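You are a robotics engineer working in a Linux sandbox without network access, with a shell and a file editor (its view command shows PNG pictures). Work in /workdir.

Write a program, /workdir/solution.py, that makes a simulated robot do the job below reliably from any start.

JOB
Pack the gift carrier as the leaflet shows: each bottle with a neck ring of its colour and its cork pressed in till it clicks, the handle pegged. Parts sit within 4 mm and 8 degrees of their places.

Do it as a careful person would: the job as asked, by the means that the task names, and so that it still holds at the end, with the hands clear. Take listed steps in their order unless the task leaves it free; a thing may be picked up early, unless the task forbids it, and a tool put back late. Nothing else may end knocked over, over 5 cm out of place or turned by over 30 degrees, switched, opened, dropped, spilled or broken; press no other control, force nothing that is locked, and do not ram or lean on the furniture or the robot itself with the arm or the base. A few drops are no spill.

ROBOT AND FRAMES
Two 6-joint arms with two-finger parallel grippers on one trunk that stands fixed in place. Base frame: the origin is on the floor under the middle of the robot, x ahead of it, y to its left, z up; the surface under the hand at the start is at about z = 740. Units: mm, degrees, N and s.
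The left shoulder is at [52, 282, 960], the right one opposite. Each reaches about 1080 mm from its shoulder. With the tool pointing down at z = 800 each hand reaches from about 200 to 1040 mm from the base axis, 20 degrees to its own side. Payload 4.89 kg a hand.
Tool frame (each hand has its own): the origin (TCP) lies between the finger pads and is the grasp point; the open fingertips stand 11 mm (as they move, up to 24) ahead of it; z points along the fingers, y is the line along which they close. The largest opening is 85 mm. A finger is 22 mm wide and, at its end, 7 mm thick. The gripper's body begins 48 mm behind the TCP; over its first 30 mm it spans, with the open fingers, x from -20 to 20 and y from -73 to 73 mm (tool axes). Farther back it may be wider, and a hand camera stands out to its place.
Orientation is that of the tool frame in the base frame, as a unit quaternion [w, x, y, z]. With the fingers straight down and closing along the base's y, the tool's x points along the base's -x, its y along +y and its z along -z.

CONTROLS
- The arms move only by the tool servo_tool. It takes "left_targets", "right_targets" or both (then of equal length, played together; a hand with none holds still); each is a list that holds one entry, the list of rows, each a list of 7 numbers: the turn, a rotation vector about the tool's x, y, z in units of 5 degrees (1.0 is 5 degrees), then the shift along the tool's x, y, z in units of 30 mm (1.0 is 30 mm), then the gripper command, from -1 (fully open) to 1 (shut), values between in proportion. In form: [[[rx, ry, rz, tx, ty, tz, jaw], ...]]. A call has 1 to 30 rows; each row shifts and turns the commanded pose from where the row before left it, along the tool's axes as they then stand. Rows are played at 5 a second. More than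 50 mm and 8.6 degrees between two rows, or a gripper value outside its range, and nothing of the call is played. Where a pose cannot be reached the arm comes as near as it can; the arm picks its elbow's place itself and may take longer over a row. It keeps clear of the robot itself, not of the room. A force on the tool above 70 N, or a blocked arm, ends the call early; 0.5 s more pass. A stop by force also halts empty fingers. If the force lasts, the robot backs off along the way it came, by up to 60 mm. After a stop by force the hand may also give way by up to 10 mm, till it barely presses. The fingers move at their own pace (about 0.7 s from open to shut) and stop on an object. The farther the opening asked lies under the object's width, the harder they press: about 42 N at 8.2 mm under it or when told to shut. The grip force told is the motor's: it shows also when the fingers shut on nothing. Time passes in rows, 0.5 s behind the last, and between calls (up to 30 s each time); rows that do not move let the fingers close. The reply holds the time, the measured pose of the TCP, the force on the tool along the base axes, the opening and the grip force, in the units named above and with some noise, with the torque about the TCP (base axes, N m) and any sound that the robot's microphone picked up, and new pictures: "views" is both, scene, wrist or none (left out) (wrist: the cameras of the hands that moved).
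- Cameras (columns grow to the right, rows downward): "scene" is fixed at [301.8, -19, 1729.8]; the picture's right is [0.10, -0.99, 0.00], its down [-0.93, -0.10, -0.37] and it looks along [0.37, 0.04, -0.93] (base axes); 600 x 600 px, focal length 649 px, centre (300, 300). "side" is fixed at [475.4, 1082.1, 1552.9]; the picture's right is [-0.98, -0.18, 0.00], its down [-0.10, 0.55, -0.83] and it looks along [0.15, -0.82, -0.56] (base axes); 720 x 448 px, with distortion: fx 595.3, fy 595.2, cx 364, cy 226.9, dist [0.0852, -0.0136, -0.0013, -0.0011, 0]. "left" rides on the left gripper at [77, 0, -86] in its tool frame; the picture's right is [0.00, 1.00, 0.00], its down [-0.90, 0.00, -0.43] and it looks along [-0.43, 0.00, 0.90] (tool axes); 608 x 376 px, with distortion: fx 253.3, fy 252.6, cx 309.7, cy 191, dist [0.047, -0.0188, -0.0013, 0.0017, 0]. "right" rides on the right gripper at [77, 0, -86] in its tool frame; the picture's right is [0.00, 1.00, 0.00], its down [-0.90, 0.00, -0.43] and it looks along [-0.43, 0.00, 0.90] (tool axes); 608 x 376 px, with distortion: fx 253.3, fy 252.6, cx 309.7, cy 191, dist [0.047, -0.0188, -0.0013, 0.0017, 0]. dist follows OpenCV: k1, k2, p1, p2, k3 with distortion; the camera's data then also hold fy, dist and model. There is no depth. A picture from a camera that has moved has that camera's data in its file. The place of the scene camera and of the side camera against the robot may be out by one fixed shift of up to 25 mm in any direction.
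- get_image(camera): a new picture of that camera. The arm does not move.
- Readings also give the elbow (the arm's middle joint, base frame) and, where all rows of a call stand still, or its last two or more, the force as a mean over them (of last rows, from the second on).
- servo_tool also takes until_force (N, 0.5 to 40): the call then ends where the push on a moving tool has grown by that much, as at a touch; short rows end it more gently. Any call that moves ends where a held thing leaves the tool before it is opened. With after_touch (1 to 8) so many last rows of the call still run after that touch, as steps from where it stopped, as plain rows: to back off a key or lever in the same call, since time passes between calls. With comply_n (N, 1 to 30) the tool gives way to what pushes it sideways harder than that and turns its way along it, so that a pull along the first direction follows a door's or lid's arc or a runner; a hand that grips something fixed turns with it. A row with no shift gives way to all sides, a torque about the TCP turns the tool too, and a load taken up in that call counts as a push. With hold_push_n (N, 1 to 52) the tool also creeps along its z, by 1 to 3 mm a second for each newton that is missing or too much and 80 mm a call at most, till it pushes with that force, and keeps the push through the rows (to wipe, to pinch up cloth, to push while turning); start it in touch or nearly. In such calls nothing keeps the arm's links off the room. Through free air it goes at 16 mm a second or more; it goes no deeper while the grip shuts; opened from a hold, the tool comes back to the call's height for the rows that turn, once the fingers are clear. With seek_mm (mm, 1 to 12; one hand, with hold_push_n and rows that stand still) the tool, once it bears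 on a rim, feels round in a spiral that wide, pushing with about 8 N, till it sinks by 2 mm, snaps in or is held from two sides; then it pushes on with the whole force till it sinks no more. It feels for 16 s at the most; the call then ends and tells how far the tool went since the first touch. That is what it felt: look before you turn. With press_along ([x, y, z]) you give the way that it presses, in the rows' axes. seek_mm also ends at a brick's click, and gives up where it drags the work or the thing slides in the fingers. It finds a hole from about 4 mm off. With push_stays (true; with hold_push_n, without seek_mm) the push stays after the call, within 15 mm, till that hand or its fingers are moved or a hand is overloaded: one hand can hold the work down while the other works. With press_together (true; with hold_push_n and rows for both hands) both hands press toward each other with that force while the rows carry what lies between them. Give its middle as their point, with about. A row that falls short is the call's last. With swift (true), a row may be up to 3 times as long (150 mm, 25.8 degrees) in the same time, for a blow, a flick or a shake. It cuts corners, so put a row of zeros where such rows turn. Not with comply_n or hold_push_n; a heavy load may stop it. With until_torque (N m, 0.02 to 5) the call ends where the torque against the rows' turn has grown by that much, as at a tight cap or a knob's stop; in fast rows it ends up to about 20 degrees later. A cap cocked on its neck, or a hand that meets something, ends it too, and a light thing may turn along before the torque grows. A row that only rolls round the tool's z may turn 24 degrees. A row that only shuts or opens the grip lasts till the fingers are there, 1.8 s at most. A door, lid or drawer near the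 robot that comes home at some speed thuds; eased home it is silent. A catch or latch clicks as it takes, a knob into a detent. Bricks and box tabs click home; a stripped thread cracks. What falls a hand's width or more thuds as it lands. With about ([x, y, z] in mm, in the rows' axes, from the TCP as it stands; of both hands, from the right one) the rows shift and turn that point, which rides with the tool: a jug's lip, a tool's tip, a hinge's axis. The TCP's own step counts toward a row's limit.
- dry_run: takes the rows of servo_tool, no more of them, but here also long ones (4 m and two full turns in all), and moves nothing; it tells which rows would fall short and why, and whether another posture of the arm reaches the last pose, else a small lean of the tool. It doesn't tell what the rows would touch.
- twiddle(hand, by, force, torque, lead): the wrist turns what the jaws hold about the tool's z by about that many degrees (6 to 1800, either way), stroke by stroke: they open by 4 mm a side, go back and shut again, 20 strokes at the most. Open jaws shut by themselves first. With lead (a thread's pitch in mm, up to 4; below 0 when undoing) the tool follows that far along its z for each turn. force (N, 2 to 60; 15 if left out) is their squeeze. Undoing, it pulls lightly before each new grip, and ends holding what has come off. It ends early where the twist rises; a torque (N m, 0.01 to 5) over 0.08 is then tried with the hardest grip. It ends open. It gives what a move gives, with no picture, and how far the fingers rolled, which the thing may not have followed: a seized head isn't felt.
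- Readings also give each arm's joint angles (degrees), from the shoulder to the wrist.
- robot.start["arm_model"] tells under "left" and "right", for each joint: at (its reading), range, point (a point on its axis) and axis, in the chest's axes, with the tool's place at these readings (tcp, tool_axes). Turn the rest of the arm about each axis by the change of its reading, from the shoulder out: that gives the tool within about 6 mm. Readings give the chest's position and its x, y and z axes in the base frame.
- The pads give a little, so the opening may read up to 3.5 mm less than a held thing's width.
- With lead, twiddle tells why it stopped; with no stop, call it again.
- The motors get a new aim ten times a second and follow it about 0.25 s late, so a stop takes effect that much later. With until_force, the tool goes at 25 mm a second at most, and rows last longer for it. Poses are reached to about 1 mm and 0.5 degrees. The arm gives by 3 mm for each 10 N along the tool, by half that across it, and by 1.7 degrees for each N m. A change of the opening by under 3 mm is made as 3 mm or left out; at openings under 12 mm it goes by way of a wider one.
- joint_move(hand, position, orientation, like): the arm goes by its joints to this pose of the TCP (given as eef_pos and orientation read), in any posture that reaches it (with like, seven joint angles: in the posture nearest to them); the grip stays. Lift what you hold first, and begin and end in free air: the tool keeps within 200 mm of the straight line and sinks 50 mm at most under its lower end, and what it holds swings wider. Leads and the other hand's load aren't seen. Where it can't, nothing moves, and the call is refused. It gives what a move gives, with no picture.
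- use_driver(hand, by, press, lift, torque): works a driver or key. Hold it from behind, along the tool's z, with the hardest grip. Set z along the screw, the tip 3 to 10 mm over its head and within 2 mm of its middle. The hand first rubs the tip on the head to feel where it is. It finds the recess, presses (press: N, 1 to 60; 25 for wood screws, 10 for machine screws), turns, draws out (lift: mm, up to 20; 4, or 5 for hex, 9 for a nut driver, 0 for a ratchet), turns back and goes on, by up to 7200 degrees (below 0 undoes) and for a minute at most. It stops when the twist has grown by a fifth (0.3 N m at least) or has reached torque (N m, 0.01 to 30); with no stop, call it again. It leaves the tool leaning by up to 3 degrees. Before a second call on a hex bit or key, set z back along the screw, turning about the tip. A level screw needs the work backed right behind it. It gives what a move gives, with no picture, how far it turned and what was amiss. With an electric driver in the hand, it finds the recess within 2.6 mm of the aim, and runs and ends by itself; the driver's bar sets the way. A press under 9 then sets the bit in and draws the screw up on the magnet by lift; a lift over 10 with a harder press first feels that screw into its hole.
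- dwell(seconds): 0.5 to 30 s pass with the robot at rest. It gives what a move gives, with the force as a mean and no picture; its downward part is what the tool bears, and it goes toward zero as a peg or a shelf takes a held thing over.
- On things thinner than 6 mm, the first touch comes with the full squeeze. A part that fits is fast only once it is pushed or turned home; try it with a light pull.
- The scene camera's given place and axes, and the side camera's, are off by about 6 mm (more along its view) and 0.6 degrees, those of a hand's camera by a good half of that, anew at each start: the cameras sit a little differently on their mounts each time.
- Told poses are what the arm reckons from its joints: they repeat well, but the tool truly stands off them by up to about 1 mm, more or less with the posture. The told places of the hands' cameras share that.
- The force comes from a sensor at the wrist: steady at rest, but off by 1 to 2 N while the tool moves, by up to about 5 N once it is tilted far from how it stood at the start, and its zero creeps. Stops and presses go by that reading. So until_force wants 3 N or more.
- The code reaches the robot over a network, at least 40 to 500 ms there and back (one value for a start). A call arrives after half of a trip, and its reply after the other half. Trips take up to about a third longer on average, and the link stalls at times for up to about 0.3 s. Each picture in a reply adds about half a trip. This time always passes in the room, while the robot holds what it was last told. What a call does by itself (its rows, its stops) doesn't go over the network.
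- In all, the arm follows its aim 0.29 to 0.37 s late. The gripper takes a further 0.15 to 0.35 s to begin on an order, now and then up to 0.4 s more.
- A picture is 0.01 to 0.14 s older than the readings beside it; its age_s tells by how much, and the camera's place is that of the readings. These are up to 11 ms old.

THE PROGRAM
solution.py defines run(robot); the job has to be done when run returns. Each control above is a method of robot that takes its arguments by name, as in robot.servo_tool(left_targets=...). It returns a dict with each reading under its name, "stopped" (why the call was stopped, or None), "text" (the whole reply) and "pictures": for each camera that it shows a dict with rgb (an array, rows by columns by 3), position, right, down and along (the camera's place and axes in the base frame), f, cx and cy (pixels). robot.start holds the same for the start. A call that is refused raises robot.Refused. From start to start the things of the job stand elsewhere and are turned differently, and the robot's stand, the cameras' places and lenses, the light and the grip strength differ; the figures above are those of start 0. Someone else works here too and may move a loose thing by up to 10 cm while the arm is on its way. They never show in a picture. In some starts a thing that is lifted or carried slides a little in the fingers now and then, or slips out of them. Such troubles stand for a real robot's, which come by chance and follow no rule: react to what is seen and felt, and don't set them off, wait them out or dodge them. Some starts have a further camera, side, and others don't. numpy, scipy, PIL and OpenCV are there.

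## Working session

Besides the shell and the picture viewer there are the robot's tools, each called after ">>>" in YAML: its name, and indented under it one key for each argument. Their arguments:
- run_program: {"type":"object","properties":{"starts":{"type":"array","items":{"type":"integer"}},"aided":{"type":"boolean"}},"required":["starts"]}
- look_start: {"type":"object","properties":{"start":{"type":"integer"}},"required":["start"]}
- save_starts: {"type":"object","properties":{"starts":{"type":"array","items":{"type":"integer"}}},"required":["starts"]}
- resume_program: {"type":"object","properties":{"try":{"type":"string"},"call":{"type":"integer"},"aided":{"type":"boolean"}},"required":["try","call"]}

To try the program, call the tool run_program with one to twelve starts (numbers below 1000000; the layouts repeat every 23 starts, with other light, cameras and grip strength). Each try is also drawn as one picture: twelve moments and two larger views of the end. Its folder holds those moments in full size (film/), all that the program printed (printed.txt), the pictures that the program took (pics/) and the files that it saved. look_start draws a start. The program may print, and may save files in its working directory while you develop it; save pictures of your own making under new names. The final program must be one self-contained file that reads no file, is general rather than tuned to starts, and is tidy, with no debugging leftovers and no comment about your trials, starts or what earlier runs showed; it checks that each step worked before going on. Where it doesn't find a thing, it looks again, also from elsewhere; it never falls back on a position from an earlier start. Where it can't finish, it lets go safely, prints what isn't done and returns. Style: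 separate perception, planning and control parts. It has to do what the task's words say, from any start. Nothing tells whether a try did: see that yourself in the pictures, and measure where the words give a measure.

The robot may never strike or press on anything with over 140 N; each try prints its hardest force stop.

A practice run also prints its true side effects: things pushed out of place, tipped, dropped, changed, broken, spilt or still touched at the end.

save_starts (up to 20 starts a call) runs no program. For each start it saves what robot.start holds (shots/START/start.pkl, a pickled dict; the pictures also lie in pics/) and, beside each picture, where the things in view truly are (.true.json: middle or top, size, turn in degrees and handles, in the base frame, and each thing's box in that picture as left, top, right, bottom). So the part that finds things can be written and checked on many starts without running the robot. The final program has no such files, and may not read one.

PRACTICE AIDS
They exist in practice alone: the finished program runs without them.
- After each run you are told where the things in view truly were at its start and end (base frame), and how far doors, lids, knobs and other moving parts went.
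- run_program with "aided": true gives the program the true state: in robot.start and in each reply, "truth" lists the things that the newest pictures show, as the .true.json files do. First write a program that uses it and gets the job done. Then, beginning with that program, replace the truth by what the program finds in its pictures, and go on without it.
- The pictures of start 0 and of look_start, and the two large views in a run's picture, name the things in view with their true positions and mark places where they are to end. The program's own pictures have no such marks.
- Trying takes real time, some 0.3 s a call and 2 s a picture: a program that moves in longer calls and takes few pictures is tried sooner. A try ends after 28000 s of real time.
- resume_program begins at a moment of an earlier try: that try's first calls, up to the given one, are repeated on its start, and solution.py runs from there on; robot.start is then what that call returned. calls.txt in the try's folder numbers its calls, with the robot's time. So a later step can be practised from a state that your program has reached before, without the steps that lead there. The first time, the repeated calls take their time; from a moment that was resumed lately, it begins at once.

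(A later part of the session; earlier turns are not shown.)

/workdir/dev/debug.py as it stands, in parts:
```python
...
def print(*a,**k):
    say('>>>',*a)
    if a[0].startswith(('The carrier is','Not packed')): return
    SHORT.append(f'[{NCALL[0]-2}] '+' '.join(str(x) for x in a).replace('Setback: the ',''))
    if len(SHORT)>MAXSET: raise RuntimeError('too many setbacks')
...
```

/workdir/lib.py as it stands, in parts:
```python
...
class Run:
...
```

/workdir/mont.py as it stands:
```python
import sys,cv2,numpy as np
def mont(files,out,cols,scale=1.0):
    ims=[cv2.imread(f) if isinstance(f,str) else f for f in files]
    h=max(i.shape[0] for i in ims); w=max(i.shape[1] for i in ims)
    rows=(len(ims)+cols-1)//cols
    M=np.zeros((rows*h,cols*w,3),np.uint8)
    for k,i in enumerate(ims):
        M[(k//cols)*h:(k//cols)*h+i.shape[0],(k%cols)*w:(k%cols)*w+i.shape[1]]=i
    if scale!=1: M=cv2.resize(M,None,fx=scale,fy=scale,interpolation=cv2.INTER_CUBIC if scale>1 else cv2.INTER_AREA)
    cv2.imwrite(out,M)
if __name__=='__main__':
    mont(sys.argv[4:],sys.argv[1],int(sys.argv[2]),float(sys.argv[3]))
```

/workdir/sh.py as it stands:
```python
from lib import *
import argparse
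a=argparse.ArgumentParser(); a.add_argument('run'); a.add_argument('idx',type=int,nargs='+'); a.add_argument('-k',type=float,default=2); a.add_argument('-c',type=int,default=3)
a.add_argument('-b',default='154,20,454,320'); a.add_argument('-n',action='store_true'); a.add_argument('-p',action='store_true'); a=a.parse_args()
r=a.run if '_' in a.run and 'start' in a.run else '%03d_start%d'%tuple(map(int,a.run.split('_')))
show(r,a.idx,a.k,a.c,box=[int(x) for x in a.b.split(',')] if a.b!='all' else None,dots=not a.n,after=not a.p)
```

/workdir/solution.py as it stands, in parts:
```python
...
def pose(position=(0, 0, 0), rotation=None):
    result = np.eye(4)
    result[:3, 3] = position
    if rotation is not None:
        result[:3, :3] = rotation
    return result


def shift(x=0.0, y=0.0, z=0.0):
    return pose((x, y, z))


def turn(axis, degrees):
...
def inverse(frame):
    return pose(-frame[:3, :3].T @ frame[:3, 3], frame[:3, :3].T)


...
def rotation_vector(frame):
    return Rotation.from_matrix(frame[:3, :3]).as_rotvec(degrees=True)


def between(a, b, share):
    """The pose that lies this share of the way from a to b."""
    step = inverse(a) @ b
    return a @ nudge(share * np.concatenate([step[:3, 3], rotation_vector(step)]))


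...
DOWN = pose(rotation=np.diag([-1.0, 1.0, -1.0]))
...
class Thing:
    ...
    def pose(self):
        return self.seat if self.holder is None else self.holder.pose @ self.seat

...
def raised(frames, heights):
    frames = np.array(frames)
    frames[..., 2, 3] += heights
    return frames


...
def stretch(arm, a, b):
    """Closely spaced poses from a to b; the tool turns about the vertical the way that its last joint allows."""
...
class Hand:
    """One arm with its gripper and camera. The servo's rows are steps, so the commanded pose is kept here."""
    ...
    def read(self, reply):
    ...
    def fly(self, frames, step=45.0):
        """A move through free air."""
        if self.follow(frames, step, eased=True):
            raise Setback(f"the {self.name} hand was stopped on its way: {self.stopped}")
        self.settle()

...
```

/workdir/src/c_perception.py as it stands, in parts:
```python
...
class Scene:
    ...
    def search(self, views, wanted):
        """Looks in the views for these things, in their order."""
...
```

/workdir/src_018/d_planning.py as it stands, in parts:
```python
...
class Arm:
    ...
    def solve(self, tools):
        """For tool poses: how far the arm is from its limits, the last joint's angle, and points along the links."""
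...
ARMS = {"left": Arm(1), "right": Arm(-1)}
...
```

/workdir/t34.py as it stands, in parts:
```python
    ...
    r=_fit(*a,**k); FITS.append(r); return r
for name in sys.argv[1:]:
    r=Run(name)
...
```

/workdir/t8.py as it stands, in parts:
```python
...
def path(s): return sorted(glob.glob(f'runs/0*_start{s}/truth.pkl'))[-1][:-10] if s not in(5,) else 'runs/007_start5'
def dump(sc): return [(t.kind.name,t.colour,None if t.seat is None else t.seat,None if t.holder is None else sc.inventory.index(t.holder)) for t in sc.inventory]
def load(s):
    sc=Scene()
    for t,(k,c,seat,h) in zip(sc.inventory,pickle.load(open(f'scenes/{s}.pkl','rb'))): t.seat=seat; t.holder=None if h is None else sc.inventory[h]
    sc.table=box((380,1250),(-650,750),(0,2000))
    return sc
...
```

```bash
cd /workdir && export OMP_NUM_THREADS=1; sed -i 's/^for name in sys.argv\[1:\]:/import lib; lib.fit=fit\nfor name in sys.argv[1:]:/' t34.py; (python3 t34.py 018_start49 018_start50 018_start52 018_start53 > /tmp/o1 &  python3 t34.py 018_start55 018_start57 018_start58 018_start51 > /tmp/o2; wait); cat /tmp/o1 /tmp/o2 | tr -s ' '
```

```text
49 16 slot-up 0.71>0.72 [0. 0. 0.] E[ 0.5 0.3 -0.5] 0/0.3 | 0.74>0.74 [0. 0. 0.] E[ 0.5 0.3 -0.5] 0/0.3 [0.84 0.88]
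49 23 slot-do 0.72>0.74 [-0. 0. 0.] E[ 0.4 -0.3 -0.5] 0/0.2 | 0.71>0.72 [-0. 0. 0.] E[ 0.4 -0.3 -0.5] 0/0.2 [0.69 0.72]
49 70 cork 0.86>0.88 [ 0. -0. 0.] | 0.79>0.80 [ 0. -0. 0.] [0.71 0.69]
49 91 cork SLID 0.21>0.86 [-1.2 -7.6 1.8] | SLID 0.31>0.75 [ 7.2 -3.1 -13.2] [0.66 0.67]
49 93 cork SLID 0.36>0.87 [-1.5 -4.7 -0.9] | SLID 0.47>0.74 [ 5.3 -1. -14. ] [0.61 0.7 ]
49 95 cork SLID 0.37>0.86 [-1.4 -4.4 -1. ] | SLID 0.47>0.81 [ 4.6 -0.9 -12.8] [0.81 0.86]
49 97 cork SLID 0.75>0.86 [-2.6 -2.1 -0.4] | SLID 0.52>0.84 [ 2.6 0.8 -11.4] [0.82 0.86]
49 111 handle 0.65>0.64 [ 0. -0. 0.] E[ 0.3 0. -0.6] 0/0.1 | 0.60>0.61 [ 0. -0. 0.] E[ 0.3 0. -0.6] 0/0.1 [0.54 0.59]
49 129 peg 0.67>0.85 [-0. 0. 0.] E[ 0.7 0.2 -1.2] 0/6.4 | 0.54>0.70 [-0. 0. 0.] E[ 0.7 0.2 -1.2] 0/6.4 [0.5 0.5]
50 16 slot-up 0.79>0.79 [0. 0. 0.] E[-1.2 -1. -0.4] 1/0.5 | 0.78>0.78 [0. 0. 0.] E[-1.2 -1. -0.4] 1/0.5 [0.72 0.79]
50 23 slot-do 0.79>0.79 [-0. 0. 0.] E[-0.8 0. -0.9] 0/0.2 | 0.76>0.78 [-0. 0. 0.] E[-0.8 0. -0.9] 0/0.2 [0.68 0.72]
50 50 ring 0.78>0.76 [ 0. -0. 0.] E[-0.2 -0.1 1. ] 0/0.5 | 0.73>0.74 [ 0. -0. 0.] E[-0.2 -0.1 1. ] 0/0.5 [0.81 0.81]
50 100 handle 0.77>0.79 [ 0. -0. 0.] E[ 1. 0.3 -0.2] 0/0.1 | 0.61>0.63 [ 0. -0. 0.] E[ 1. 0.3 -0.2] 0/0.1 [0.41 0.5 ]
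50 110 handle SLID 0.36>0.78 [-0.1 -1.5 3.7] E[-0.4 0.6 -0.3] 4/4.0 | SLID 0.36>0.63 [-0.2 -1.4 3.7] E[-0.3 0.5 -0.3] 4/4.0 [0.44 0.48]
52 16 slot-up 0.69>0.68 [0. 0. 0.] E[-0.1 -0.6 0.5] 1/0.5 | 0.71>0.71 [0. 0. 0.] E[-0.1 -0.6 0.5] 1/0.5 [0.74 0.81]
52 23 slot-do 0.77>0.79 [ 0. -0. 0.] E[0.6 0.1 0.1] 0/0.1 | 0.76>0.68 [ 0. -0. 0.] E[0.6 0.1 0.1] 0/0.1 [0.77 0.78]
52 103 handle 0.66>0.66 [ 0. -0. 0.] E[ 0.3 0.1 -0.5] 1/0.5 | 0.58>0.58 [ 0. -0. 0.] E[ 0.3 0.1 -0.5] 1/0.5 [0.46 0.49]
52 108 handle SLID 0.25>0.65 [-1.8 -0.4 4.4] E[0.7 0.1 0. ] 4/4.4 | SLID 0.21>0.59 [-1.4 -0.3 4.3] E[ 0.5 -0.2 -0.2] 4/4.3 [0.49 0.56]
53 16 slot-up 0.73>0.74 [0. 0. 0.] E[-0.6 -0.3 -0.4] 1/0.4 | 0.73>0.71 [0. 0. 0.] E[-0.6 -0.3 -0.4] 1/0.4 [0.73 0.83]
53 23 slot-do 0.64>0.67 [0. 0. 0.] E[-0.7 -0. -0.8] 0/0.2 | 0.61>0.59 [0. 0. 0.] E[-0.7 -0. -0.8] 0/0.2 [0.55 0.53]
53 82 cork 0.67>0.87 [ 0. -0. 0.] E[ 0.2 -0.4 -0.7] 0/3.6 | 0.74>0.73 [ 0. -0. 0.] E[ 0.2 -0.4 -0.7] 0/3.6 [0.83 0.84]
53 95 handle 0.88>0.89 [0. 0. 0.] E[-0.4 0.1 -0.4] 0/0.2 | 0.67>0.68 [0. 0. 0.] E[-0.4 0.1 -0.4] 0/0.2 [0.35 0.44]
53 99 handle SLID 0.31>0.88 [-1.1 -0.3 4.4] E[-0. 0.1 -0.4] 4/4.2 | SLID 0.27>0.74 [ 0. -0.8 4.1] E[-1.2 0.5 -0.2] 4/3.9 [0.59 0.63]
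55 16 slot-up 0.69>0.72 [0. 0. 0.] E[ 0.3 -0.4 0.3] 0/0.2 | 0.68>0.74 [0. 0. 0.] E[ 0.3 -0.4 0.3] 0/0.2 [0.78 0.85]
55 23 slot-do 0.84>0.84 [-0. -0. 0.] E[-0.7 -0.2 0.6] 0/0.3 | 0.77>0.77 [-0. -0. 0.] E[-0.7 -0.2 0.6] 0/0.3 [0.57 0.6 ]
55 45 bottle SLID 0.28>0.43 [-2.3 -0.4 4.7] E[0.9 0.5 1.5] 1/0.5 | SLID 0.30>0.50 [-1. 0.9 5.5] E[-1.7 0.3 1.2] 1/1.2 [0.5 0.49]
55 47 bottle SLID 0.25>0.50 [-3.6 9.8 3. ] E[-2.2 1.2 2.1] 1/2.1 | SLID 0.29>0.46 [-5.8 7.4 3.1] E[0.9 1.2 3. ] 1/2.1 [0.45 0.51]
55 49 bottle SLID 0.27>0.38 [-2. 10.6 -0.4] E[-0.7 0.9 1.5] 1/5.0 | SLID 0.31>0.48 [-5.5 8.9 2.7] E[0.3 0.8 1.6] 1/1.8 [0.5 0.47]
55 51 bottle SLID 0.36>0.46 [-8. 6.3 3.5] E[0.7 0.6 2.8] 1/1.5 | SLID 0.40>0.46 [-6.1 7.1 0.7] E[1.3 0.6 2.5] 1/1.4 [0.46 0.56]
55 109 handle 0.76>0.77 [ 0. -0. 0.] E[-0.2 -0.2 -0.1] 0/0.3 | 0.70>0.69 [ 0. -0. 0.] E[-0.2 -0.2 -0.1] 0/0.3 [0.59 0.65]
57 16 slot-up 0.72>0.73 [0. 0. 0.] E[-0.3 -0.2 -0.2] 0/0.1 | 0.77>0.78 [0. 0. 0.] E[-0.3 -0.2 -0.2] 0/0.1 [0.86 0.88]
57 23 slot-do 0.78>0.79 [-0. 0. 0.] E[ 0.6 -0.3 -0.7] 0/0.3 | 0.77>0.77 [-0. 0. 0.] E[ 0.6 -0.3 -0.7] 0/0.3 [0.77 0.79]
57 45 bottle SLID 0.53>0.53 [-1.9 -0.7 -1.6] E[ 1.8 -0.2 3.1] 0/0.9 | SLID 0.50>0.53 [-1.5 2.3 -0.4] E[-0.4 0.1 0.3] 0/0.3 [0.5 0.56]
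57 47 bottle 0.58>0.52 [-0. -0. 0.] E[-2.4 -0.2 2.9] 0/0.5 | SLID 0.51>0.53 [ 0.7 0.6 -1.7] E[-1.4 -0.3 2.4] 0/1.2 [0.45 0.46]
57 49 bottle 0.56>0.53 [-0. 0. 0.] E[-1. 0.4 1. ] 0/0.3 | 0.51>0.52 [-0. 0. 0.] E[-1. 0.4 1. ] 0/0.3 [0.38 0.46]
57 51 bottle 0.55>0.59 [-0. 0. 0.] E[-1.9 -0.3 2.6] 0/0.4 | 0.54>0.54 [-0. 0. 0.] E[-1.9 -0.3 2.6] 0/0.4 [0.5 0.49]
57 62 bottle SLID 0.61>0.62 [-4.4 1. 0.5] E[ 0.7 -0.1 2. ] 1/1.2 | SLID 0.37>0.55 [-2.1 3. -0.9] E[-0.2 -0.3 0.3] 1/0.3 [0.34 0.44]
57 64 bottle SLID 0.65>0.67 [-2.9 2.5 0.3] E[-0.2 -0.4 0.6] 1/1.1 | SLID 0.59>0.58 [-2.3 3.3 -0.2] E[-0.4 -0.5 -0.1] 1/1.6 [0.41 0.44]
57 66 bottle 0.66>0.61 [ 0. -0. 0.] E[-1.5 0.1 4.1] 0/0.3 | SLID 0.57>0.59 [-1.6 3.2 -0.4] E[-0. 0.1 0.6] 0/0.8 [0.39 0.43]
57 69 bottle 0.66>0.61 [ 0. -0. 0.] E[-1.5 -0.2 3.4] 1/0.2 | SLID 0.58>0.59 [-0.8 2.6 -1.5] E[ 0.5 -0.1 0.6] 1/1.3 [0.41 0.52]
58 16 slot-up 0.74>0.72 [0. 0. 0.] E[ 0.6 0. -0.3] 0/0.2 | 0.76>0.75 [0. 0. 0.] E[ 0.6 0. -0.3] 0/0.2 [0.81 0.87]
58 23 slot-do 0.81>0.81 [-0. 0. 0.] E[-0.3 -0.3 -0.1] 0/0.4 | 0.77>0.78 [-0. 0. 0.] E[-0.3 -0.3 -0.1] 0/0.4 [0.7 0.72]
58 126 handle 0.88>0.88 [ 0. -0. 0.] E[ 0.6 -0.1 -0.3] 0/0.2 | 0.78>0.78 [ 0. -0. 0.] E[ 0.6 -0.1 -0.3] 0/0.2 [0.53 0.62]
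51 16 slot-up 0.72>0.73 [0. 0. 0.] E[-1.1 -0.8 0.2] 1/0.3 | 0.71>0.73 [0. 0. 0.] E[-1.1 -0.8 0.2] 1/0.3 [0.65 0.74]
51 23 slot-do 0.78>0.79 [0. 0. 0.] E[-0.6 0.3 -0.7] 0/0.1 | 0.78>0.79 [0. 0. 0.] E[-0.6 0.3 -0.7] 0/0.1 [0.81 0.83]
51 98 handle 0.83>0.84 [-0. 0. 0.] E[ 1.6 -1.1 -0.4] 1/2.3 | 0.64>0.65 [-0. 0. 0.] E[ 1.6 -1.1 -0.4] 1/2.3 [0.52 0.61]
```

```bash
cd /workdir && sed -n 143,156p runs/018_start50/log.txt | cut -c1-170; echo; sed -n 246,285p runs/018_start58/log.txt | cut -c1-200; echo; sed -n 394,399p runs/018_start52/log.txt | cut -c1-170
```

```text
    v58 ring ok [ 0.2 -1.  -0.   0.  -0.   0.1] e0.52 ERR[-0.  -1.1  0.1] tilt 0/0.1
TAKE yellow ring [ 681.2 -340.5  740.1] call 239 t689 right c2.6 +10/105>+10/-121 tip [-2.2  1.3  3. ]
    v59 ring ok [ 0.3  0.3 -0.   0.   0.   0. ] e0.70 c0.92 ERR[ 0.5 -0.3  0.1] tilt 0/0.0
    v60 ring ok [-0.5  0.3  0.  -0.  -0.   0. ] e0.77 c0.98 ERR[0.  0.1 0.1] tilt 0/0.0
    feel 249 free [0.1 0.3 0.8] F [1.1 0.3 0.6] M [-10 160 -50]
    open 0 0.0 grip 17.6 F [1.2 0.1 0.5]
>>> Setback: the fingers missed the yellow ring.
  search 3 [('yellow ring', [659.0, -290.0, 746.0], np.float64(1.0))]
TAKE yellow ring [ 658.9 -290.4  740. ] call 260 t747 right c3.5 +10/90>+10/-106 tip [-4.8  1.3  4.5]
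    v64 ring ok [ 0.3 -0.2 -0.   0.   0.   0. ] e0.67 c0.88 ERR[ 0.2 -0.6 -0. ] tilt 0/0.0
    v65 ring ok [ 0.1  0.4  0.  -0.   0.   0. ] e0.78 c0.96 ERR[ 0.3 -0.2 -0. ] tilt 0/0.0
    feel 267 free [0.5 0.2 0.7] F [ 1.1  0.2 -0.2] M [-30 150 -40]
    open 0 31.4 grip 32.5 F [1.2 0.2 0.1]
  LEAVE [827.7  -9.5 838.1] on yellow bottle call 269

    feel 369 HIT [ 0.7 -0.4 24.2] F [-0.5 -0.4  2.7] M [100  30  10]
      ! 370 stopped in row 13 (left hand): the force on the tool changed by as much as was asked; the commanded pose now lies on the row's line, as far along as t | heard: snap 
    feel 370 HIT [ 1.  -0.6 23.1] F [0.3 0.2 4.8] M [ 80 250   0]
    press True snap F [0.3 0.2 4.8]
TAKE cork [ 856.7 -153.4  739.5] call 371 t945 right c1.8 +10/-75>+10/-116 tip [ 0.   0.  12.5]
    v89 cork ok [ 0.2 -0.1  0.   0.   0.  -0. ] e0.92 c0.91 
>>> Setback: the peg is not where it was.
  search 3 [('peg', [928.0, -56.0, 747.0], np.float64(-0.0))]
TAKE cork [ 856.9 -153.5  739.5] call 386 t996 right c1.8 +10/-75>+10/-116 tip [ 0.   0.  12.5]
    v93 cork ok [-0.1  0.1  0.   0.   0.  -0. ] e0.90 c0.91 
    v94 cork GONE [0. 0. 0. 0. 0. 0.] e0.19 c0.00 
>>> Setback: the cork is not where it was.
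  search 3 [('cork', [874.0, -101.0, 753.0], np.float64(1.0))]
TAKE cork [ 873.7 -100.9  740. ] call 401 t1045 right c1.8 +10/150>+10/-116 tip [ 0.   0.  12.5]
    v98 cork ok [ 5.9  5.1 -0.   0.   0.   0. ] e0.89 c0.86 
    v99 cork ok [ -2.4   2.1   0.1  -0.  180.    0. ] e0.64 c0.96 
>>> Setback: the cork has moved.
TAKE cork [877.1 -93.6 766.1] call 407 t1064 right c5.7 -30/-30>+60/-60 tip [ 5.  -0.  18.5]
    v100 cork ok [ 0.3 -0.3  0.   0.   0.  -0. ] e0.86 c0.96 
    v101 cork ok [-0.1  0.  -0.   0.  -0.  -0. ] e0.79 c0.96 
    feel 416 free [ 0.2 -0.2  0.3] F [ 1.7  0.1 -2.1] M [-60 130 -50]
    open 0 24.1 grip 35.6 F [ 1.8  0.2 -2.1]
  LEAVE [ 466.5 -141.3  756. ] on None call 418
    v102 hand SLID [ 1.4 -0.   0.5 -0.  -6.1  0. ] e0.67 alt 0.83 [ 1.4  0.5 -6.1] w 23.7 F [-1.1 -3.5 -0.9] 
>>> Setback: the cork has slid in the fingers.
    v103 aside  e0.74 [ 0.4 -0.   0.1] e0.79 [-0.7  0.3  2.9] e0.79 [-0.7  0.3  2.9] 
    feel 432 free [ 1.3  0.6 53.1] F [ 1.6  0.7 -3.4] M [  40 -250  -60]
  search 3 [('cork', [396.0, -127.0, 753.0], np.float64(-1.0))]
TAKE cork [ 395.5 -126.6  765.9] call 444 t1185 right c5.7 -30/120>+60/-60 tip [ 5.  -0.  18.5]
    v107 cork ok [-0.2  0.4  0.  -0.  -0.   0. ] e0.68 c0.89 
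    v108 cork ok [ 0.3 -0.1  0.   0.  -0.  -0. ] e0.81 c0.87 
    feel 452 free [-0.8  1.1  0.2] F [ 0.2 -2.8 -1.3] M [460  20   0]
    open 0 24.1 grip 35.9 F [ 0.2 -2.1 -1.4]
  LEAVE [466.5 118.7 756. ] on None call 454
    v109 hand  [ 0.1  0.   0.1 -0.  -0.   0. ] e0.73 alt 0.83 [ 1.3  0.2 -5. ] w 24.1 F [-0.9 -3.4 -1.2] 
    feel 461 free [-0.5  0.  -0.1] F [-0.8 -2.9 -0.6] M [ 360 -110 -110]
    v110 hand  [-0.1  0.  -0.  -0.  -0.   0. ] e0.70 alt 0.79 [ 1.3 -0.3 -4.4] w 24.1 F [-0.8 -2.9 -0.6] 
    feel 464 free [-0.5 -0.2 -0.1] F [-1.  -3.6 -0.1] M [ 360 -150 -180]
  reached [ 0.1  0.5  0.  -0.1  0.2  0. ] F [-1.  -3.6 -0.1]
    v111 cork ok [ 4.   3.8 -0.1 -0.  -0.  -2.3] e0.68 c0.94 

    v126 handle bar ok [ 0.1  2.4  0.  -0.  -0.   0.1] e0.67 ERR[-0.3  2.6 -0.1] tilt 0/0.0
    v126 peg ok [ 0.4  2.5 -0.  -0.   0.   0.1] e0.32 ERR[ 0.3  2.8 -0.4] tilt 0/0.0
TAKE peg [ 925.7 -171.9  739.8] call 578 t1418 right c6.1 +10/-135>+10/91 tip [ 7.5 -0.  19.5]
    v127 peg ok [  -3.    -0.9    0.2    0.  -180.    -0. ] e0.53 c0.90 ERR[-3.3 -0.8 -0.4] tilt 0/0.0
>>> Setback: the peg has moved.
>>> Setback: the peg cannot be reached.
```

```bash
cd /workdir && export OMP_NUM_THREADS=1; sed -n 285,312p runs/018_start58/log.txt | cut -c1-170; cat > /tmp/t.py <<'EOF'
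import sys; sys.path.insert(0,'/workdir')
from lib import *
r=Run('018_start58')
for i in range(60,112):
    e=r.log[i]
    for u in e['truth'] or []:
        if 'peg' in u['name'] and u['centre'][0]>850: print(i,e['call'],e['hand'],e['tool'][:3,3],u['centre'],u['tilt'])
for i in (102,103,104): print(i,r.log[i]['poses']['right'])
EOF
python3 /tmp/t.py; python3 sh.py 18_58 93 94 98 99 102 111 -k 1.6 -c 3 -b 154,60,454,340 -n
```

```text
    v111 cork ok [ 4.   3.8 -0.1 -0.  -0.  -2.3] e0.68 c0.94 
TAKE cork [469.6 122.  751.9] call 467 t1264 right c4.5 +40/118>-50/19 tip [ 1.3 -2.2 15.5]
    v112 cork ok [ 0.3 -0.4  0.   0.   0.   1.6] e0.63 c0.94 
    v113 cork ok [-0.2  0.4 -0.  -0.   0.  -0.4] e0.57 c0.95 
    feel 476 free [-0.2  0.2 -0.2] F [ 1.4  2.  -0.9] M [-310  190 -200]
    open 0 23.7 grip 35.6 F [ 1.5  2.2 -0.9]
  LEAVE [752.1 119.1 853.6] on yellow bottle call 478
    v114 hand  [-0.3  0.1  0.  -0.   0.   0. ] e0.59 alt 0.66 [-2.2  2.2  1.8] w 23.7 F [ 1.6 -1.5 -4.2] 
    v114 carrier ok [-0.2  0.1  0.2 -0.  -0.  -0.1] e0.85 c0.93 ERR[-0.5  0.4 -0.2] tilt 0/0.1
    v114 bottle ok [-0.9  0.4  0.2 -0.  -0.  -0.1] e0.51 ERR[-0.8  0.6 -0.2] tilt 0/0.0
    feel 484 free [ 0.1  0.9 -0.2] F [ 1.6 -1.5 -3. ] M [ 350 -150  250]
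    v115 hand  [-0.1  0.   0.  -0.  -0.   0. ] e0.51 alt 0.62 [ 0.   3.4 -5. ] w 23.7 F [ 1.6 -1.6 -3. ] 
    v115 carrier ok [-0.   0.1  0.  -0.   0.  -0. ] e0.85 c0.98 ERR[-0.5  0.5 -0.2] tilt 0/0.1
    v115 bottle ok [ 0.1 -0.6  0.  -0.   0.  -0. ] e0.53 ERR[-0.7 -0.  -0.2] tilt 0/0.1
    feel 487 HIT [-0.2  0.3  5.6] F [ 2.2 -1.5 -2.6] M [ 380 -240  250]
  reached [ 0.3  0.1  2.7 -0.3 -0.3 -0.2] F [ 2.2 -1.5 -2.6]
    v116 carrier ok [ 0.2  0.   0.1 -0.   0.   0.1] e0.84 c0.97 ERR[-0.3  0.5 -0.1] tilt 0/0.1
    v116 bottle ok [ 0.2  0.   0.1 -0.   0.   0.1] e0.61 ERR[-0.5  0.  -0.1] tilt 0/0.1
    v116 cork ok [ 0.2  0.2  0.2 -0.   0.   0.1] e0.36 
PRESS call 490
    open 0 0.0 grip 29.1 F [ 0.5 -0.3  0.7]
    v117 carrier ok [-0.2 -0.  -0.2  0.   0.   0.2] e0.80 c0.96 ERR[-0.5  0.4 -0.3] tilt 0/0.1
    v117 bottle ok [-0.3 -0.1 -0.2  0.   0.   0.2] unseen ERR[-0.8 -0.1 -0.3] tilt 0/0.1
    v117 cork ok [ 0.8 -0.4 -0.1  0.   0.   0.2] e0.56 
      ! 498 stopped in row 12 (left hand): the force on the tool changed by as much as was asked; the commanded pose now lies on the row's line, as far along as t | heard
    feel 498 HIT [ 0.4 -0.2 22.9] F [ 0.3 -0.7  1.2] M [110  50  20]
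    press True snap F [ 0.3 -0.7  1.2]
TAKE cork [949.5  50.8 739.2] call 499 t1351 right c3.0 +40/-135>+40/-86 tip [ 4.8  1.3 14. ]
60 239 left [802.3 108.3 900.6] [929.0, -57.0, 747.0] 90
61 244 left [802.  107.5 903.5] [929.0, -57.0, 747.0] 90
62 248 left [549.6 -54.2 960.3] [929.0, -57.0, 747.0] 90
63 250 left [549.9 -54.4 805.6] [929.0, -57.0, 747.0] 90
64 257 left [740.6  67.6 960. ] [929.0, -57.0, 747.0] 90
65 260 left [741.7  67.6 899.8] [929.0, -57.0, 747.0] 90
66 265 left [741.3  67.7 902.7] [929.0, -57.0, 747.0] 90
67 271 left [470.2 -59.  959.5] [929.0, -57.0, 747.0] 90
68 273 left [471.1 -59.9 805.2] [929.0, -57.0, 747.0] 90
69 281 left [791.   58.5 959.8] [929.0, -57.0, 747.0] 90
70 284 left [791.   59.1 898.7] [929.0, -57.0, 747.0] 90
71 289 left [790.8  58.9 903.4] [929.0, -57.0, 747.0] 90
72 293 left [582.8  40.6 959.9] [929.0, -57.0, 747.0] 90
73 295 left [582.6  40.2 804.6] [929.0, -57.0, 747.0] 90
74 302 left [751.4 120.  958.7] [929.0, -57.0, 747.0] 90
75 305 left [751.7 119.  898.9] [929.0, -57.0, 747.0] 90
76 310 left [751.3 119.3 902.4] [929.0, -57.0, 747.0] 90
77 315 left [497.8 108.8 971.8] [929.0, -57.0, 747.0] 90
78 317 left [498.2 109.7 816.6] [929.0, -57.0, 747.0] 90
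79 324 left [740.8  67.7 972. ] [929.0, -57.0, 747.0] 90
80 327 left [741.   67.6 910.4] [929.0, -57.0, 747.0] 90
81 332 left [741.   67.8 932.6] [929.0, -57.0, 747.0] 90
82 337 left [740.8  68.8 943.9] [929.0, -57.0, 747.0] 90
83 345 left [692.3 204.  972.5] [929.0, -57.0, 747.0] 90
84 347 left [692.8 204.3 816.6] [929.0, -57.0, 747.0] 90
85 354 left [790.7  59.5 972.6] [929.0, -57.0, 747.0] 90
86 357 left [790.5  59.4 910.9] [929.0, -57.0, 747.0] 90
87 362 left [790.9  59.4 932.5] [929.0, -57.0, 747.0] 90
88 367 left [791.   60.1 944.1] [929.0, -57.0, 747.0] 90
89 376 right [ 858.9 -159.2  968.9] [929.0, -57.0, 747.0] 90
90 379 right [ 780.9  -69.9 1040.3] [929.0, -57.0, 747.0] 90
91 383 left [ 779.5   70.4 1040.2] [929.0, -57.0, 747.0] 90
92 386 right [ 779.8 -230.9 1039.8] [929.0, -57.0, 747.0] 90
93 390 right [ 857.3 -158.   970.7] [929.0, -57.0, 747.0] 90
94 392 right [ 857.5 -157.4  815.6] [929.0, -57.0, 747.0] 90
95 397 right [ 780.  -229.9 1040.3] [929.0, -57.0, 747.0] 90
96 399 right [ 780.4  -70.7 1040.3] [929.0, -57.0, 747.0] 90
97 401 right [ 850.8 -270.6 1040.1] [929.0, -57.0, 747.0] 90
98 405 right [870.9 -98.8 972. ] [929.0, -57.0, 747.0] 90
99 407 right [875.8 -93.7 817. ] [929.0, -57.0, 747.0] 90
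100 412 right [870.7 -90.5 964.1] [929.0, -57.0, 747.0] 90
101 414 right [871.3 -90.4 808.8] [929.0, -57.0, 747.0] 90
102 422 right [ 467.9 -143.4  954. ] [929.0, -57.0, 747.0] 90
103 428 left [ 620.   130.7 1129.9] [929.0, -57.0, 747.0] 90
104 439 right [ 519.3  -70.1 1040. ] [929.0, -57.0, 747.0] 90
105 441 right [ 619.7  -60.5 1039.9] [929.0, -57.0, 747.0] 90
106 444 left [ 520.1   70.7 1039.9] [929.0, -57.0, 747.0] 90
107 448 right [ 399.  -132.8  963.7] [929.0, -57.0, 747.0] 90
108 450 right [ 399.1 -132.2  808.6] [929.0, -57.0, 747.0] 90
109 459 right [467.9 116.8 954.1] [929.0, -57.0, 747.0] 90
110 462 right [467.4 116.3 774.8] [929.0, -57.0, 747.0] 90
111 467 right [467.7 116.3 802.2] [929.0, -57.0, 747.0] 90
102 [[  -0.25    0.86   -0.44  467.9 ]
 [   0.43    0.5     0.75 -143.4 ]
 [   0.87   -0.     -0.49  954.  ]
 [   0.      0.      0.      1.  ]]
103 [[   0.5    -0.      0.87  619.7 ]
 [  -0.     -1.      0.    -60.7 ]
 [   0.87   -0.     -0.5  1050.1 ]
 [   0.      0.      0.      1.  ]]
104 [[  -0.99   -0.17   -0.    519.3 ]
 [  -0.17    0.99   -0.    -70.1 ]
 [   0.     -0.     -1.   1040.  ]
 [   0.      0.      0.      1.  ]]
```

View /workdir/v/a.png

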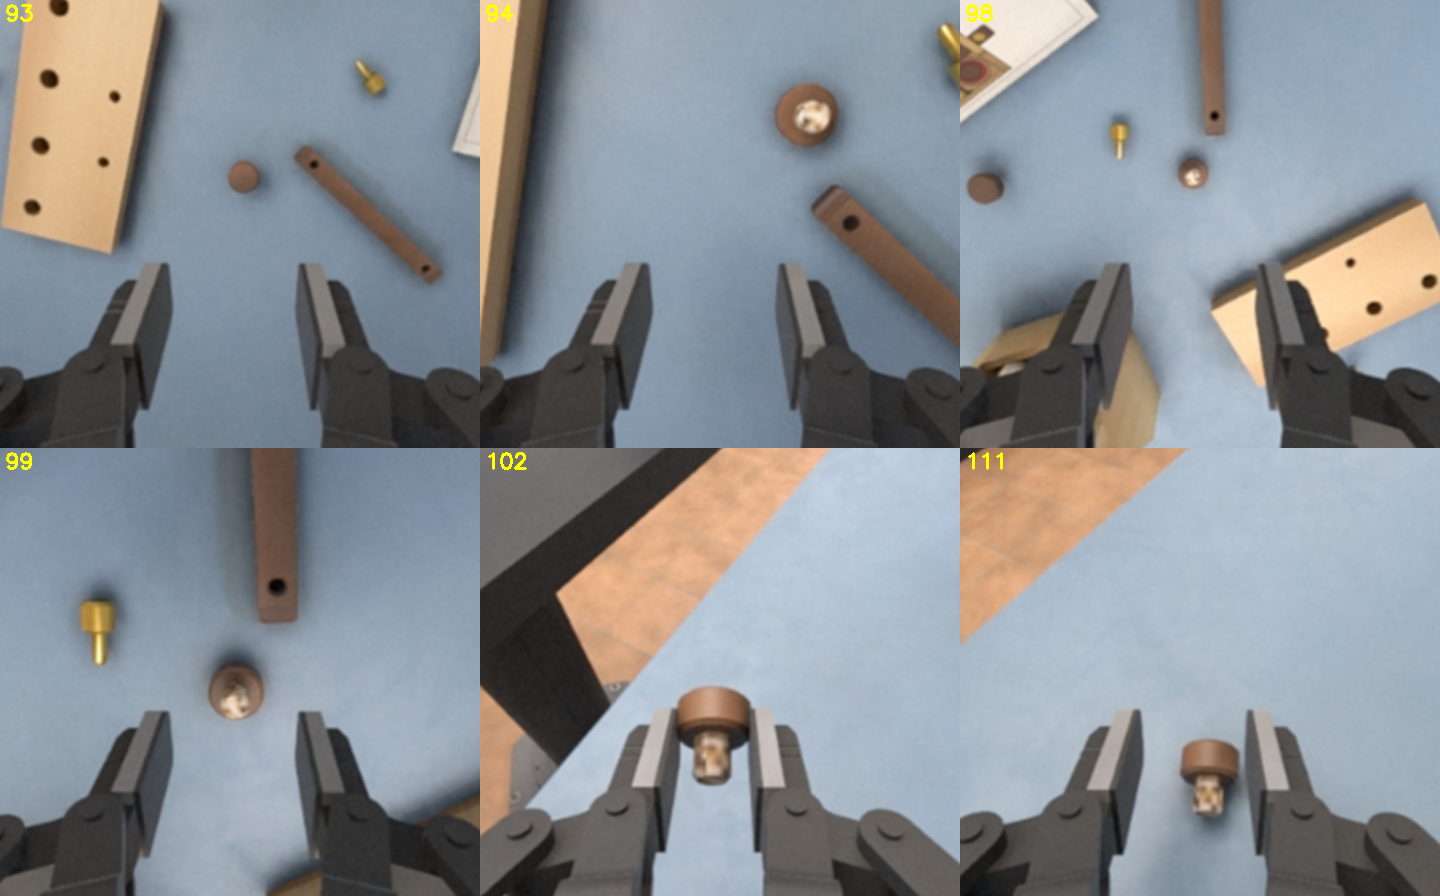

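```bash
cd /workdir && export OMP_NUM_THREADS=1; cat > /tmp/t.py <<'EOF'
import sys; sys.path.insert(0,'/workdir')
from lib import *
r=Run('018_start58'); last=None
for i in range(0,62):
    e=r.log[i]
    for u in e['truth'] or []:
        if 'peg' in u['name'] and u['centre'][0]>850 and (u['centre'],u['tilt'])!=last: print(i,e['call'],e['hand'],e['tool'][:3,3],u['centre'],u['tilt']); last=(u['centre'],u['tilt'])
T=r.log[103]['poses']['right'].copy(); arm=ARMS['right']
for z in (900,830,775):
    T[:3,3]=(455,-130,z); print(arm.solve(T[None]))
EOF
python3 /tmp/t.py; grep -n "TAKE\|>>>" runs/018_start58/log.txt | head -12 | cut -c1-150; python3 - <<'EOF'
import pickle
s=pickle.load(open('/workdir/shots/0/start.pkl','rb'))
print(s['arm_model']['right'])
EOF
ls runs/018_start58/film
```

```text
0 4 left [ 480.4  380.2 1039.8] [877.0, 7.0, 754.0] 0
39 150 left [ 780.6   69.4 1040.7] [929.0, -57.0, 747.0] 90
(array([29.98]), array([161.01]), array([[[ 244.88, -130.18, 1020.06],
        [ 197.95, -162.46,  937.87],
        [ 235.92, -217.66,  937.87],
        [ 273.89, -272.86,  937.87],
        [ 266.37, -278.04, 1015.74],
        [ 258.85, -283.21, 1093.6 ],
        [ 251.33, -288.38, 1171.47]]]))
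(array([29.98]), array([161.01]), array([[[ 244.88, -130.18,  950.06],
        [ 197.95, -162.46,  867.87],
        [ 235.92, -217.66,  867.87],
        [ 273.89, -272.86,  867.87],
        [ 281.14, -267.87,  945.77],
        [ 288.39, -262.89, 1023.68],
        [ 295.64, -257.9 , 1101.58]]]))
(array([29.98]), array([161.01]), array([[[ 244.88, -130.18,  895.06],
        [ 197.95, -162.46,  812.87],
        [ 235.92, -217.66,  812.87],
        [ 273.89, -272.86,  812.87],
        [ 289.68, -262.  ,  888.89],
        [ 305.48, -251.13,  964.91],
        [ 321.27, -240.27, 1040.93]]]))
3:TAKE slot-up divider [587.5 234.8 745.7] call 31 t74 left c3.7 +0/105>+0/80 tip [-14.1   0.   44.5]
24:TAKE slot-down divider [630.  246.1 745.5] call 60 t166 right c1.7 +10/-75>+10/170 tip [28.2  0.  32.5]
42:TAKE red bottle [775.9 267.5 739.6] call 89 t248 left c1.2 +10/-45>+10/95 tip [ -2.4  -0.6 100.5]
57:TAKE red bottle [794.2 381.9 739.7] call 113 t316 left c1.3 +0/150>+0/95 tip [  0.    0.  100.5]
72:TAKE yellow bottle [889.   81.2 739.8] call 135 t367 left c1.2 +20/135>+20/-115 tip [  2.4  -0.6 103.5]
79:>>> Setback: the left hand was stopped on its way: stopped in row 5 (left hand): the held thing left the tool; the commanded pose is now the measur
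80:>>> Setback: the yellow bottle has slipped out of the fingers.
82:TAKE yellow bottle [935.7  17.  761.1] call 156 t420 right c4.0 -40/42>+50/-0 tip [-5.   0.  48.5]
94:TAKE yellow bottle [ 409.3 -209.7  740. ] call 177 t472 left c1.1 +10/-90>+10/-115 tip [  2.4  -0.6 103.5]
109:TAKE yellow bottle [611.  112.3 739.8] call 200 t534 left c1.3 +20/-90>+20/79 tip [ -2.5   0.  103.5]
124:TAKE red ring [621.4 -71.2 739.8] call 223 t590 left c2.1 +0/60>+0/109 tip [0.  0.  1.5]
142:TAKE red ring [549.4 -54.  739.9] call 244 t635 left c2.2 +0/120>+0/109 tip [0.  0.  1.5]
{'at': [3.16, 1.12, 0.0, 97.97, 99.1, 90.02, 3.16], 'range': [[-170.0, 170.0], [-95.0, 112.0], [0.0, 0.0], [2.0, 164.0], [-66.0, 273.0], [-170.0, 170.0], [-175.0, 175.0]], 'point': [[60.0, -420.0, 0.0], [52.4, -282.2, 0.0], [52.4, -282.2, 0.0], [67.9, -412.6, 424.9], [454.4, -391.3, 362.9], [447.4, -264.4, 362.9], [547.3, -259.0, 262.9]], 'axis': [[0.0, 0.0, 1.0], [-0.055, 0.9985, 0.0], [0.0, 0.0, 0.0], [-0.055, 0.9985, 0.0], [0.055, -0.9985, 0.0], [-0.9985, -0.055, 0.0], [0.0, -0.0004, -1.0]], 'slides': [False, False, False, False, False, False, False], 'tcp': [547.3, -259.0, 120.9], 'tool_axes': [[-1.0, 0.0001, 0.0], [0.0001, 1.0, -0.0004], [0.0, -0.0004, -1.0]]}
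00_0s.png
01_52s.png
02_107s.png
03_154s.png
04_259s.png
05_405s.png
06_635s.png
07_824s.png
08_1021s.png
09_1211s.png
10_1497s.png
11_1763s.png
```

```bash
cd /workdir && cat > /tmp/x.py <<'EOF'

import pickle
def run(robot):
    hand=Hand(robot,'right'); arm=hand.arm; rng=np.random.default_rng(1); out=[]
    hand.fly([raised(hand.aim,0),shift(560,-150,1050)@DOWN])
    while len(out)<260:
        T=shift(rng.uniform(380,600),rng.uniform(-450,400),rng.uniform(755,1000))@turn('z',rng.uniform(-180,180))@turn('y',rng.choice([-1,1])*rng.uniform(20,62))@DOWN
        s,spin,links=arm.solve(T[None])
        if s[0]<=0 or np.linalg.norm(links[0,:4,:2],axis=1).min()>400: continue
        top=T.copy(); top[2,3]=1050
        fr=stretch(arm,hand.aim,top)
        fr=list(fr[np.linspace(0,len(fr)-1,12).astype(int)])+[between(top,T,k/6) for k in range(1,7)]
        if arm.solve(np.array(fr))[0].min()<=0: continue
        rows=[[*(rotation_vector(inverse(a)@b)/5).tolist(),*((inverse(a)@b)[:3,3]/30).tolist(),-1.0] for a,b in zip(fr[:-1],fr[1:])]
        try: r=robot.dry_run(right_targets=[rows])['text']
        except Exception as e: r='ERR '+repr(e)
        out.append((T,np.array(fr),r))
    pickle.dump(out,open('dry.pkl','wb'))
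    print(out[0][2][:300])
EOF
cat src/[a-e]_*.py /tmp/x.py > solution.py
```

```text
(no output)
```

>>> run_program:
  starts: [0]
  aided: true

```text
start 0: the program ran to its end; ended at 20 s after 261 calls; force stops 0; side effects: none; picture: runs/019_start0/film.png
truly, at the start (base frame, mm): bottle carrier middle [710.0, 109.0, 828.0], turned -91.0 degrees; slotted divider middle [567.0, 283.0, 772.0], turned -88.0 degrees; slotted divider middle [611.0, 285.0, 772.0], turned -88.0 degrees; small sloe gin bottle middle [444.0, 125.0, 800.0], turned 120.0 degrees; neck ring middle [554.0, 72.0, 746.0], turned 163.0 degrees; small sloe gin bottle middle [674.0, 267.0, 800.0], turned 6.0 degrees; neck ring middle [602.0, 127.0, 746.0], turned -97.0 degrees; small elderflower bottle middle [679.0, 355.0, 800.0], turned 24.0 degrees; neck ring middle [758.0, -23.0, 746.0], turned -81.0 degrees; small elderflower bottle middle [809.0, 126.0, 800.0], turned 90.0 degrees; neck ring middle [778.0, -256.0, 746.0], turned -109.0 degrees; handle bar middle [793.0, 227.0, 746.0], turned -163.0 degrees; brass peg middle [905.0, -105.0, 754.0], turned -73.0 degrees; brass peg middle [527.0, 16.0, 754.0], turned -99.0 degrees; cork stopper middle [838.0, 18.0, 753.0], turned -101.0 degrees; cork stopper middle [479.0, 200.0, 753.0], turned -5.0 degrees
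truly, at the end (base frame, mm): bottle carrier middle [710.0, 109.0, 828.0], turned -91.0 degrees; slotted divider middle [567.0, 283.0, 772.0], turned -88.0 degrees; slotted divider middle [611.0, 285.0, 772.0], turned -88.0 degrees; small sloe gin bottle middle [444.0, 125.0, 800.0], turned 120.0 degrees; neck ring middle [554.0, 72.0, 746.0], turned 163.0 degrees; small sloe gin bottle middle [674.0, 267.0, 800.0], turned 6.0 degrees; neck ring middle [602.0, 127.0, 746.0], turned -97.0 degrees; small elderflower bottle middle [679.0, 355.0, 800.0], turned 24.0 degrees; neck ring middle [758.0, -23.0, 746.0], turned -81.0 degrees; small elderflower bottle middle [809.0, 126.0, 800.0], turned 90.0 degrees; neck ring middle [778.0, -256.0, 746.0], turned -109.0 degrees; handle bar middle [793.0, 227.0, 746.0], turned -163.0 degrees; brass peg middle [905.0, -105.0, 754.0], turned -73.0 degrees; brass peg middle [527.0, 16.0, 754.0], turned -99.0 degrees; cork stopper middle [838.0, 18.0, 753.0], turned -101.0 degrees; cork stopper middle [479.0, 200.0, 753.0], turned -5.0 degrees
every row is in reach
```

```bash
cd /workdir && export OMP_NUM_THREADS=1; cat > /tmp/t.py <<'EOF'
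import sys; sys.path.insert(0,'/workdir')
from lib import *
import re
out=pickle.load(open('runs/019_start0/dry.pkl','rb')); arm=ARMS['right']
bad=[o for o in out if 'every row' not in o[2]]; print(len(bad),'of',len(out))
def d(T):
    s,sp,L=arm.solve(T[None]); L=L[0]; return s[0],np.linalg.norm(L[:,:2],axis=1),L
for T,fr,r in bad[:26]:
    m=re.search(r'rows? (\d+)',r); k=int(m[1]) if m else len(fr)-1
    s,rad,L=d(fr[k]); print(k,fr[k][:3,3].round(),'s%.0f'%s,'r',rad[[0,1,3]].round(),'z',L[[0,1],2].round(),'len %.0f'%np.linalg.norm(L[3]-arm.shoulder),'|',re.sub(r'\s+',' ',r)[:110])
good=np.array([[d(T)[1][:4].min(),d(T)[2][1,2],np.linalg.norm(d(T)[2][3]-arm.shoulder)] for T,fr,r in out if 'every row' in r]); print(good[np.argsort(good[:,0])[:12]].round().tolist())
EOF
python3 /tmp/t.py
```

```text
12 of 260
10 [ 408.  305. 1050.] s123 r [394. 302. 361.] z [1197. 1165.] len 690 | right hand would fall short: row 10, 11, 12, 13, 14, 15, 16, 17 (row 10: the arm would meet the other arm; sho
11 [ 385.  357. 1050.] s66 r [438. 343. 396.] z [1239. 1216.] len 747 | right hand would fall short: row 11, 12, 13 (row 11: the arm would meet the other arm; short by 20.0 mm and 1.
11 [ 386.  286. 1050.] s189 r [325. 245. 316.] z [1195. 1140.] len 624 | right hand would fall short: row 11 (row 11: the arm would meet the other arm; short by 33.0 mm and 4.0 degree
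6 [ 517.  118. 1050.] s48 r [558. 472. 542.] z [1261. 1295.] len 765 | right hand would fall short: row 6, 7, 8, 9, 10, 11, 12, 13, 14, 15, 16 (row 6: the arm would meet the other a
6 [ 482.  125. 1050.] s83 r [504. 416. 491.] z [1263. 1290.] len 730 | right hand would fall short: row 6, 7, 8, 9, 10, 11 (row 6: the arm would meet the other arm; short by 27.0 mm
7 [ 467.  138. 1050.] s74 r [514. 426. 500.] z [1273. 1301.] len 739 | right hand would fall short: row 7, 8, 9, 10, 11, 12, 13, 14 (row 7: the arm would meet the other arm; short b
6 [ 500.  133. 1050.] s71 r [521. 432. 505.] z [1263. 1289.] len 742 | right hand would fall short: row 6, 7, 8, 9, 10, 11, 12, 13, 14, 15, 16 (row 6: the arm would meet the other a
6 [ 495.  136. 1050.] s54 r [544. 457. 528.] z [1270. 1301.] len 759 | right hand would fall short: row 6, 7, 8, 9, 10, 11, 12, 13, 14, 15, 16, 17 (row 6: the arm would meet the oth
11 [ 491.  -67. 1050.] s166 r [314. 249. 366.] z [1175. 1139.] len 448 | right hand would fall short: row 11, 12, 13, 14, 15, 16, 17 (row 11: the arm would meet the robot's body; shor
11 [ 477.  317. 1050.] s80 r [459. 366. 421.] z [1164. 1134.] len 733 | right hand would fall short: row 11, 13, 14, 15, 16, 17 (row 11: the arm would meet the robot's body; short by
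10 [ 398.  322. 1050.] s129 r [372. 287. 347.] z [1191. 1142.] len 672 | right hand would fall short: row 10, 11, 12, 13, 14, 15, 16, 17 (row 10: the arm would meet the other arm; sho
6 [ 493.  119. 1050.] s67 r [529. 442. 515.] z [1263. 1295.] len 746 | right hand would fall short: row 6, 7, 8, 9, 10, 11, 12, 13, 14, 15, 16 (row 6: the arm would meet the other a
[[154.0, 1058.0, 392.0], [184.0, 1004.0, 382.0], [200.0, 1036.0, 484.0], [203.0, 945.0, 415.0], [208.0, 868.0, 485.0], [211.0, 959.0, 335.0], [215.0, 1018.0, 426.0], [215.0, 965.0, 426.0], [217.0, 1028.0, 456.0], [217.0, 1034.0, 475.0], [223.0, 1022.0, 365.0], [224.0, 943.0, 464.0]]
```

```bash
cd /workdir && python3 - <<'EOF'
s=open('/tmp/x.py').read()
s=s.replace("    hand.fly([raised(hand.aim,0)","    o=Hand(robot,'left'); o.fly([o.aim,o.arm.parking])\n    hand.fly([raised(hand.aim,0)")
s=s.replace("rng.uniform(755,1000))","rng.uniform(755,800))").replace("rng.uniform(20,62)","rng.uniform(30,62)")
s=s.replace("        s,spin,links=","        if not out: T=pose((455,-130,772),np.array([[.5,0,.866],[0,-1,0],[.866,0,-.5]]))\n        s,spin,links=")
s=s.replace("len(out)<260","len(out)<300").replace("rng.uniform(-450,400)","rng.uniform(-450,300)")
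open('/tmp/x.py','w').write(s)
EOF
cat src/[a-e]_*.py /tmp/x.py > solution.py
```

```text
(no output)
```

>>> run_program:
  starts: [0]
  aided: true

```text
start 0: the program ran to its end; ended at 27 s after 302 calls; force stops 0; side effects: none; picture: runs/020_start0/film.png
truly, at the start (base frame, mm): bottle carrier middle [710.0, 109.0, 828.0], turned -91.0 degrees; slotted divider middle [567.0, 283.0, 772.0], turned -88.0 degrees; slotted divider middle [611.0, 285.0, 772.0], turned -88.0 degrees; small sloe gin bottle middle [444.0, 125.0, 800.0], turned 120.0 degrees; neck ring middle [554.0, 72.0, 746.0], turned 163.0 degrees; small sloe gin bottle middle [674.0, 267.0, 800.0], turned 6.0 degrees; neck ring middle [602.0, 127.0, 746.0], turned -97.0 degrees; small elderflower bottle middle [679.0, 355.0, 800.0], turned 24.0 degrees; neck ring middle [758.0, -23.0, 746.0], turned -81.0 degrees; small elderflower bottle middle [809.0, 126.0, 800.0], turned 90.0 degrees; neck ring middle [778.0, -256.0, 746.0], turned -109.0 degrees; handle bar middle [793.0, 227.0, 746.0], turned -163.0 degrees; brass peg middle [905.0, -105.0, 754.0], turned -73.0 degrees; brass peg middle [527.0, 16.0, 754.0], turned -99.0 degrees; cork stopper middle [838.0, 18.0, 753.0], turned -101.0 degrees; cork stopper middle [479.0, 200.0, 753.0], turned -5.0 degrees
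truly, at the end (base frame, mm): bottle carrier middle [710.0, 109.0, 828.0], turned -91.0 degrees; slotted divider middle [567.0, 283.0, 772.0], turned -88.0 degrees; slotted divider middle [611.0, 285.0, 772.0], turned -88.0 degrees; small sloe gin bottle middle [444.0, 125.0, 800.0], turned 120.0 degrees; neck ring middle [554.0, 72.0, 746.0], turned 163.0 degrees; small sloe gin bottle middle [674.0, 267.0, 800.0], turned 6.0 degrees; neck ring middle [602.0, 127.0, 746.0], turned -97.0 degrees; small elderflower bottle middle [679.0, 355.0, 800.0], turned 24.0 degrees; neck ring middle [758.0, -23.0, 746.0], turned -81.0 degrees; small elderflower bottle middle [809.0, 126.0, 800.0], turned 90.0 degrees; neck ring middle [778.0, -256.0, 746.0], turned -109.0 degrees; handle bar middle [793.0, 227.0, 746.0], turned -163.0 degrees; brass peg middle [905.0, -105.0, 754.0], turned -73.0 degrees; brass peg middle [527.0, 16.0, 754.0], turned -99.0 degrees; cork stopper middle [838.0, 18.0, 753.0], turned -101.0 degrees; cork stopper middle [479.0, 200.0, 753.0], turned -5.0 degrees
right hand would fall short: row 17 (row 17: the arm would meet the robot's body; short by 38.0 mm and 0.0 degrees; no clear posture reaches the last pose from here; it does with the tool turned by [7.0, 0.0, 13.0] degrees about the base axes)
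```

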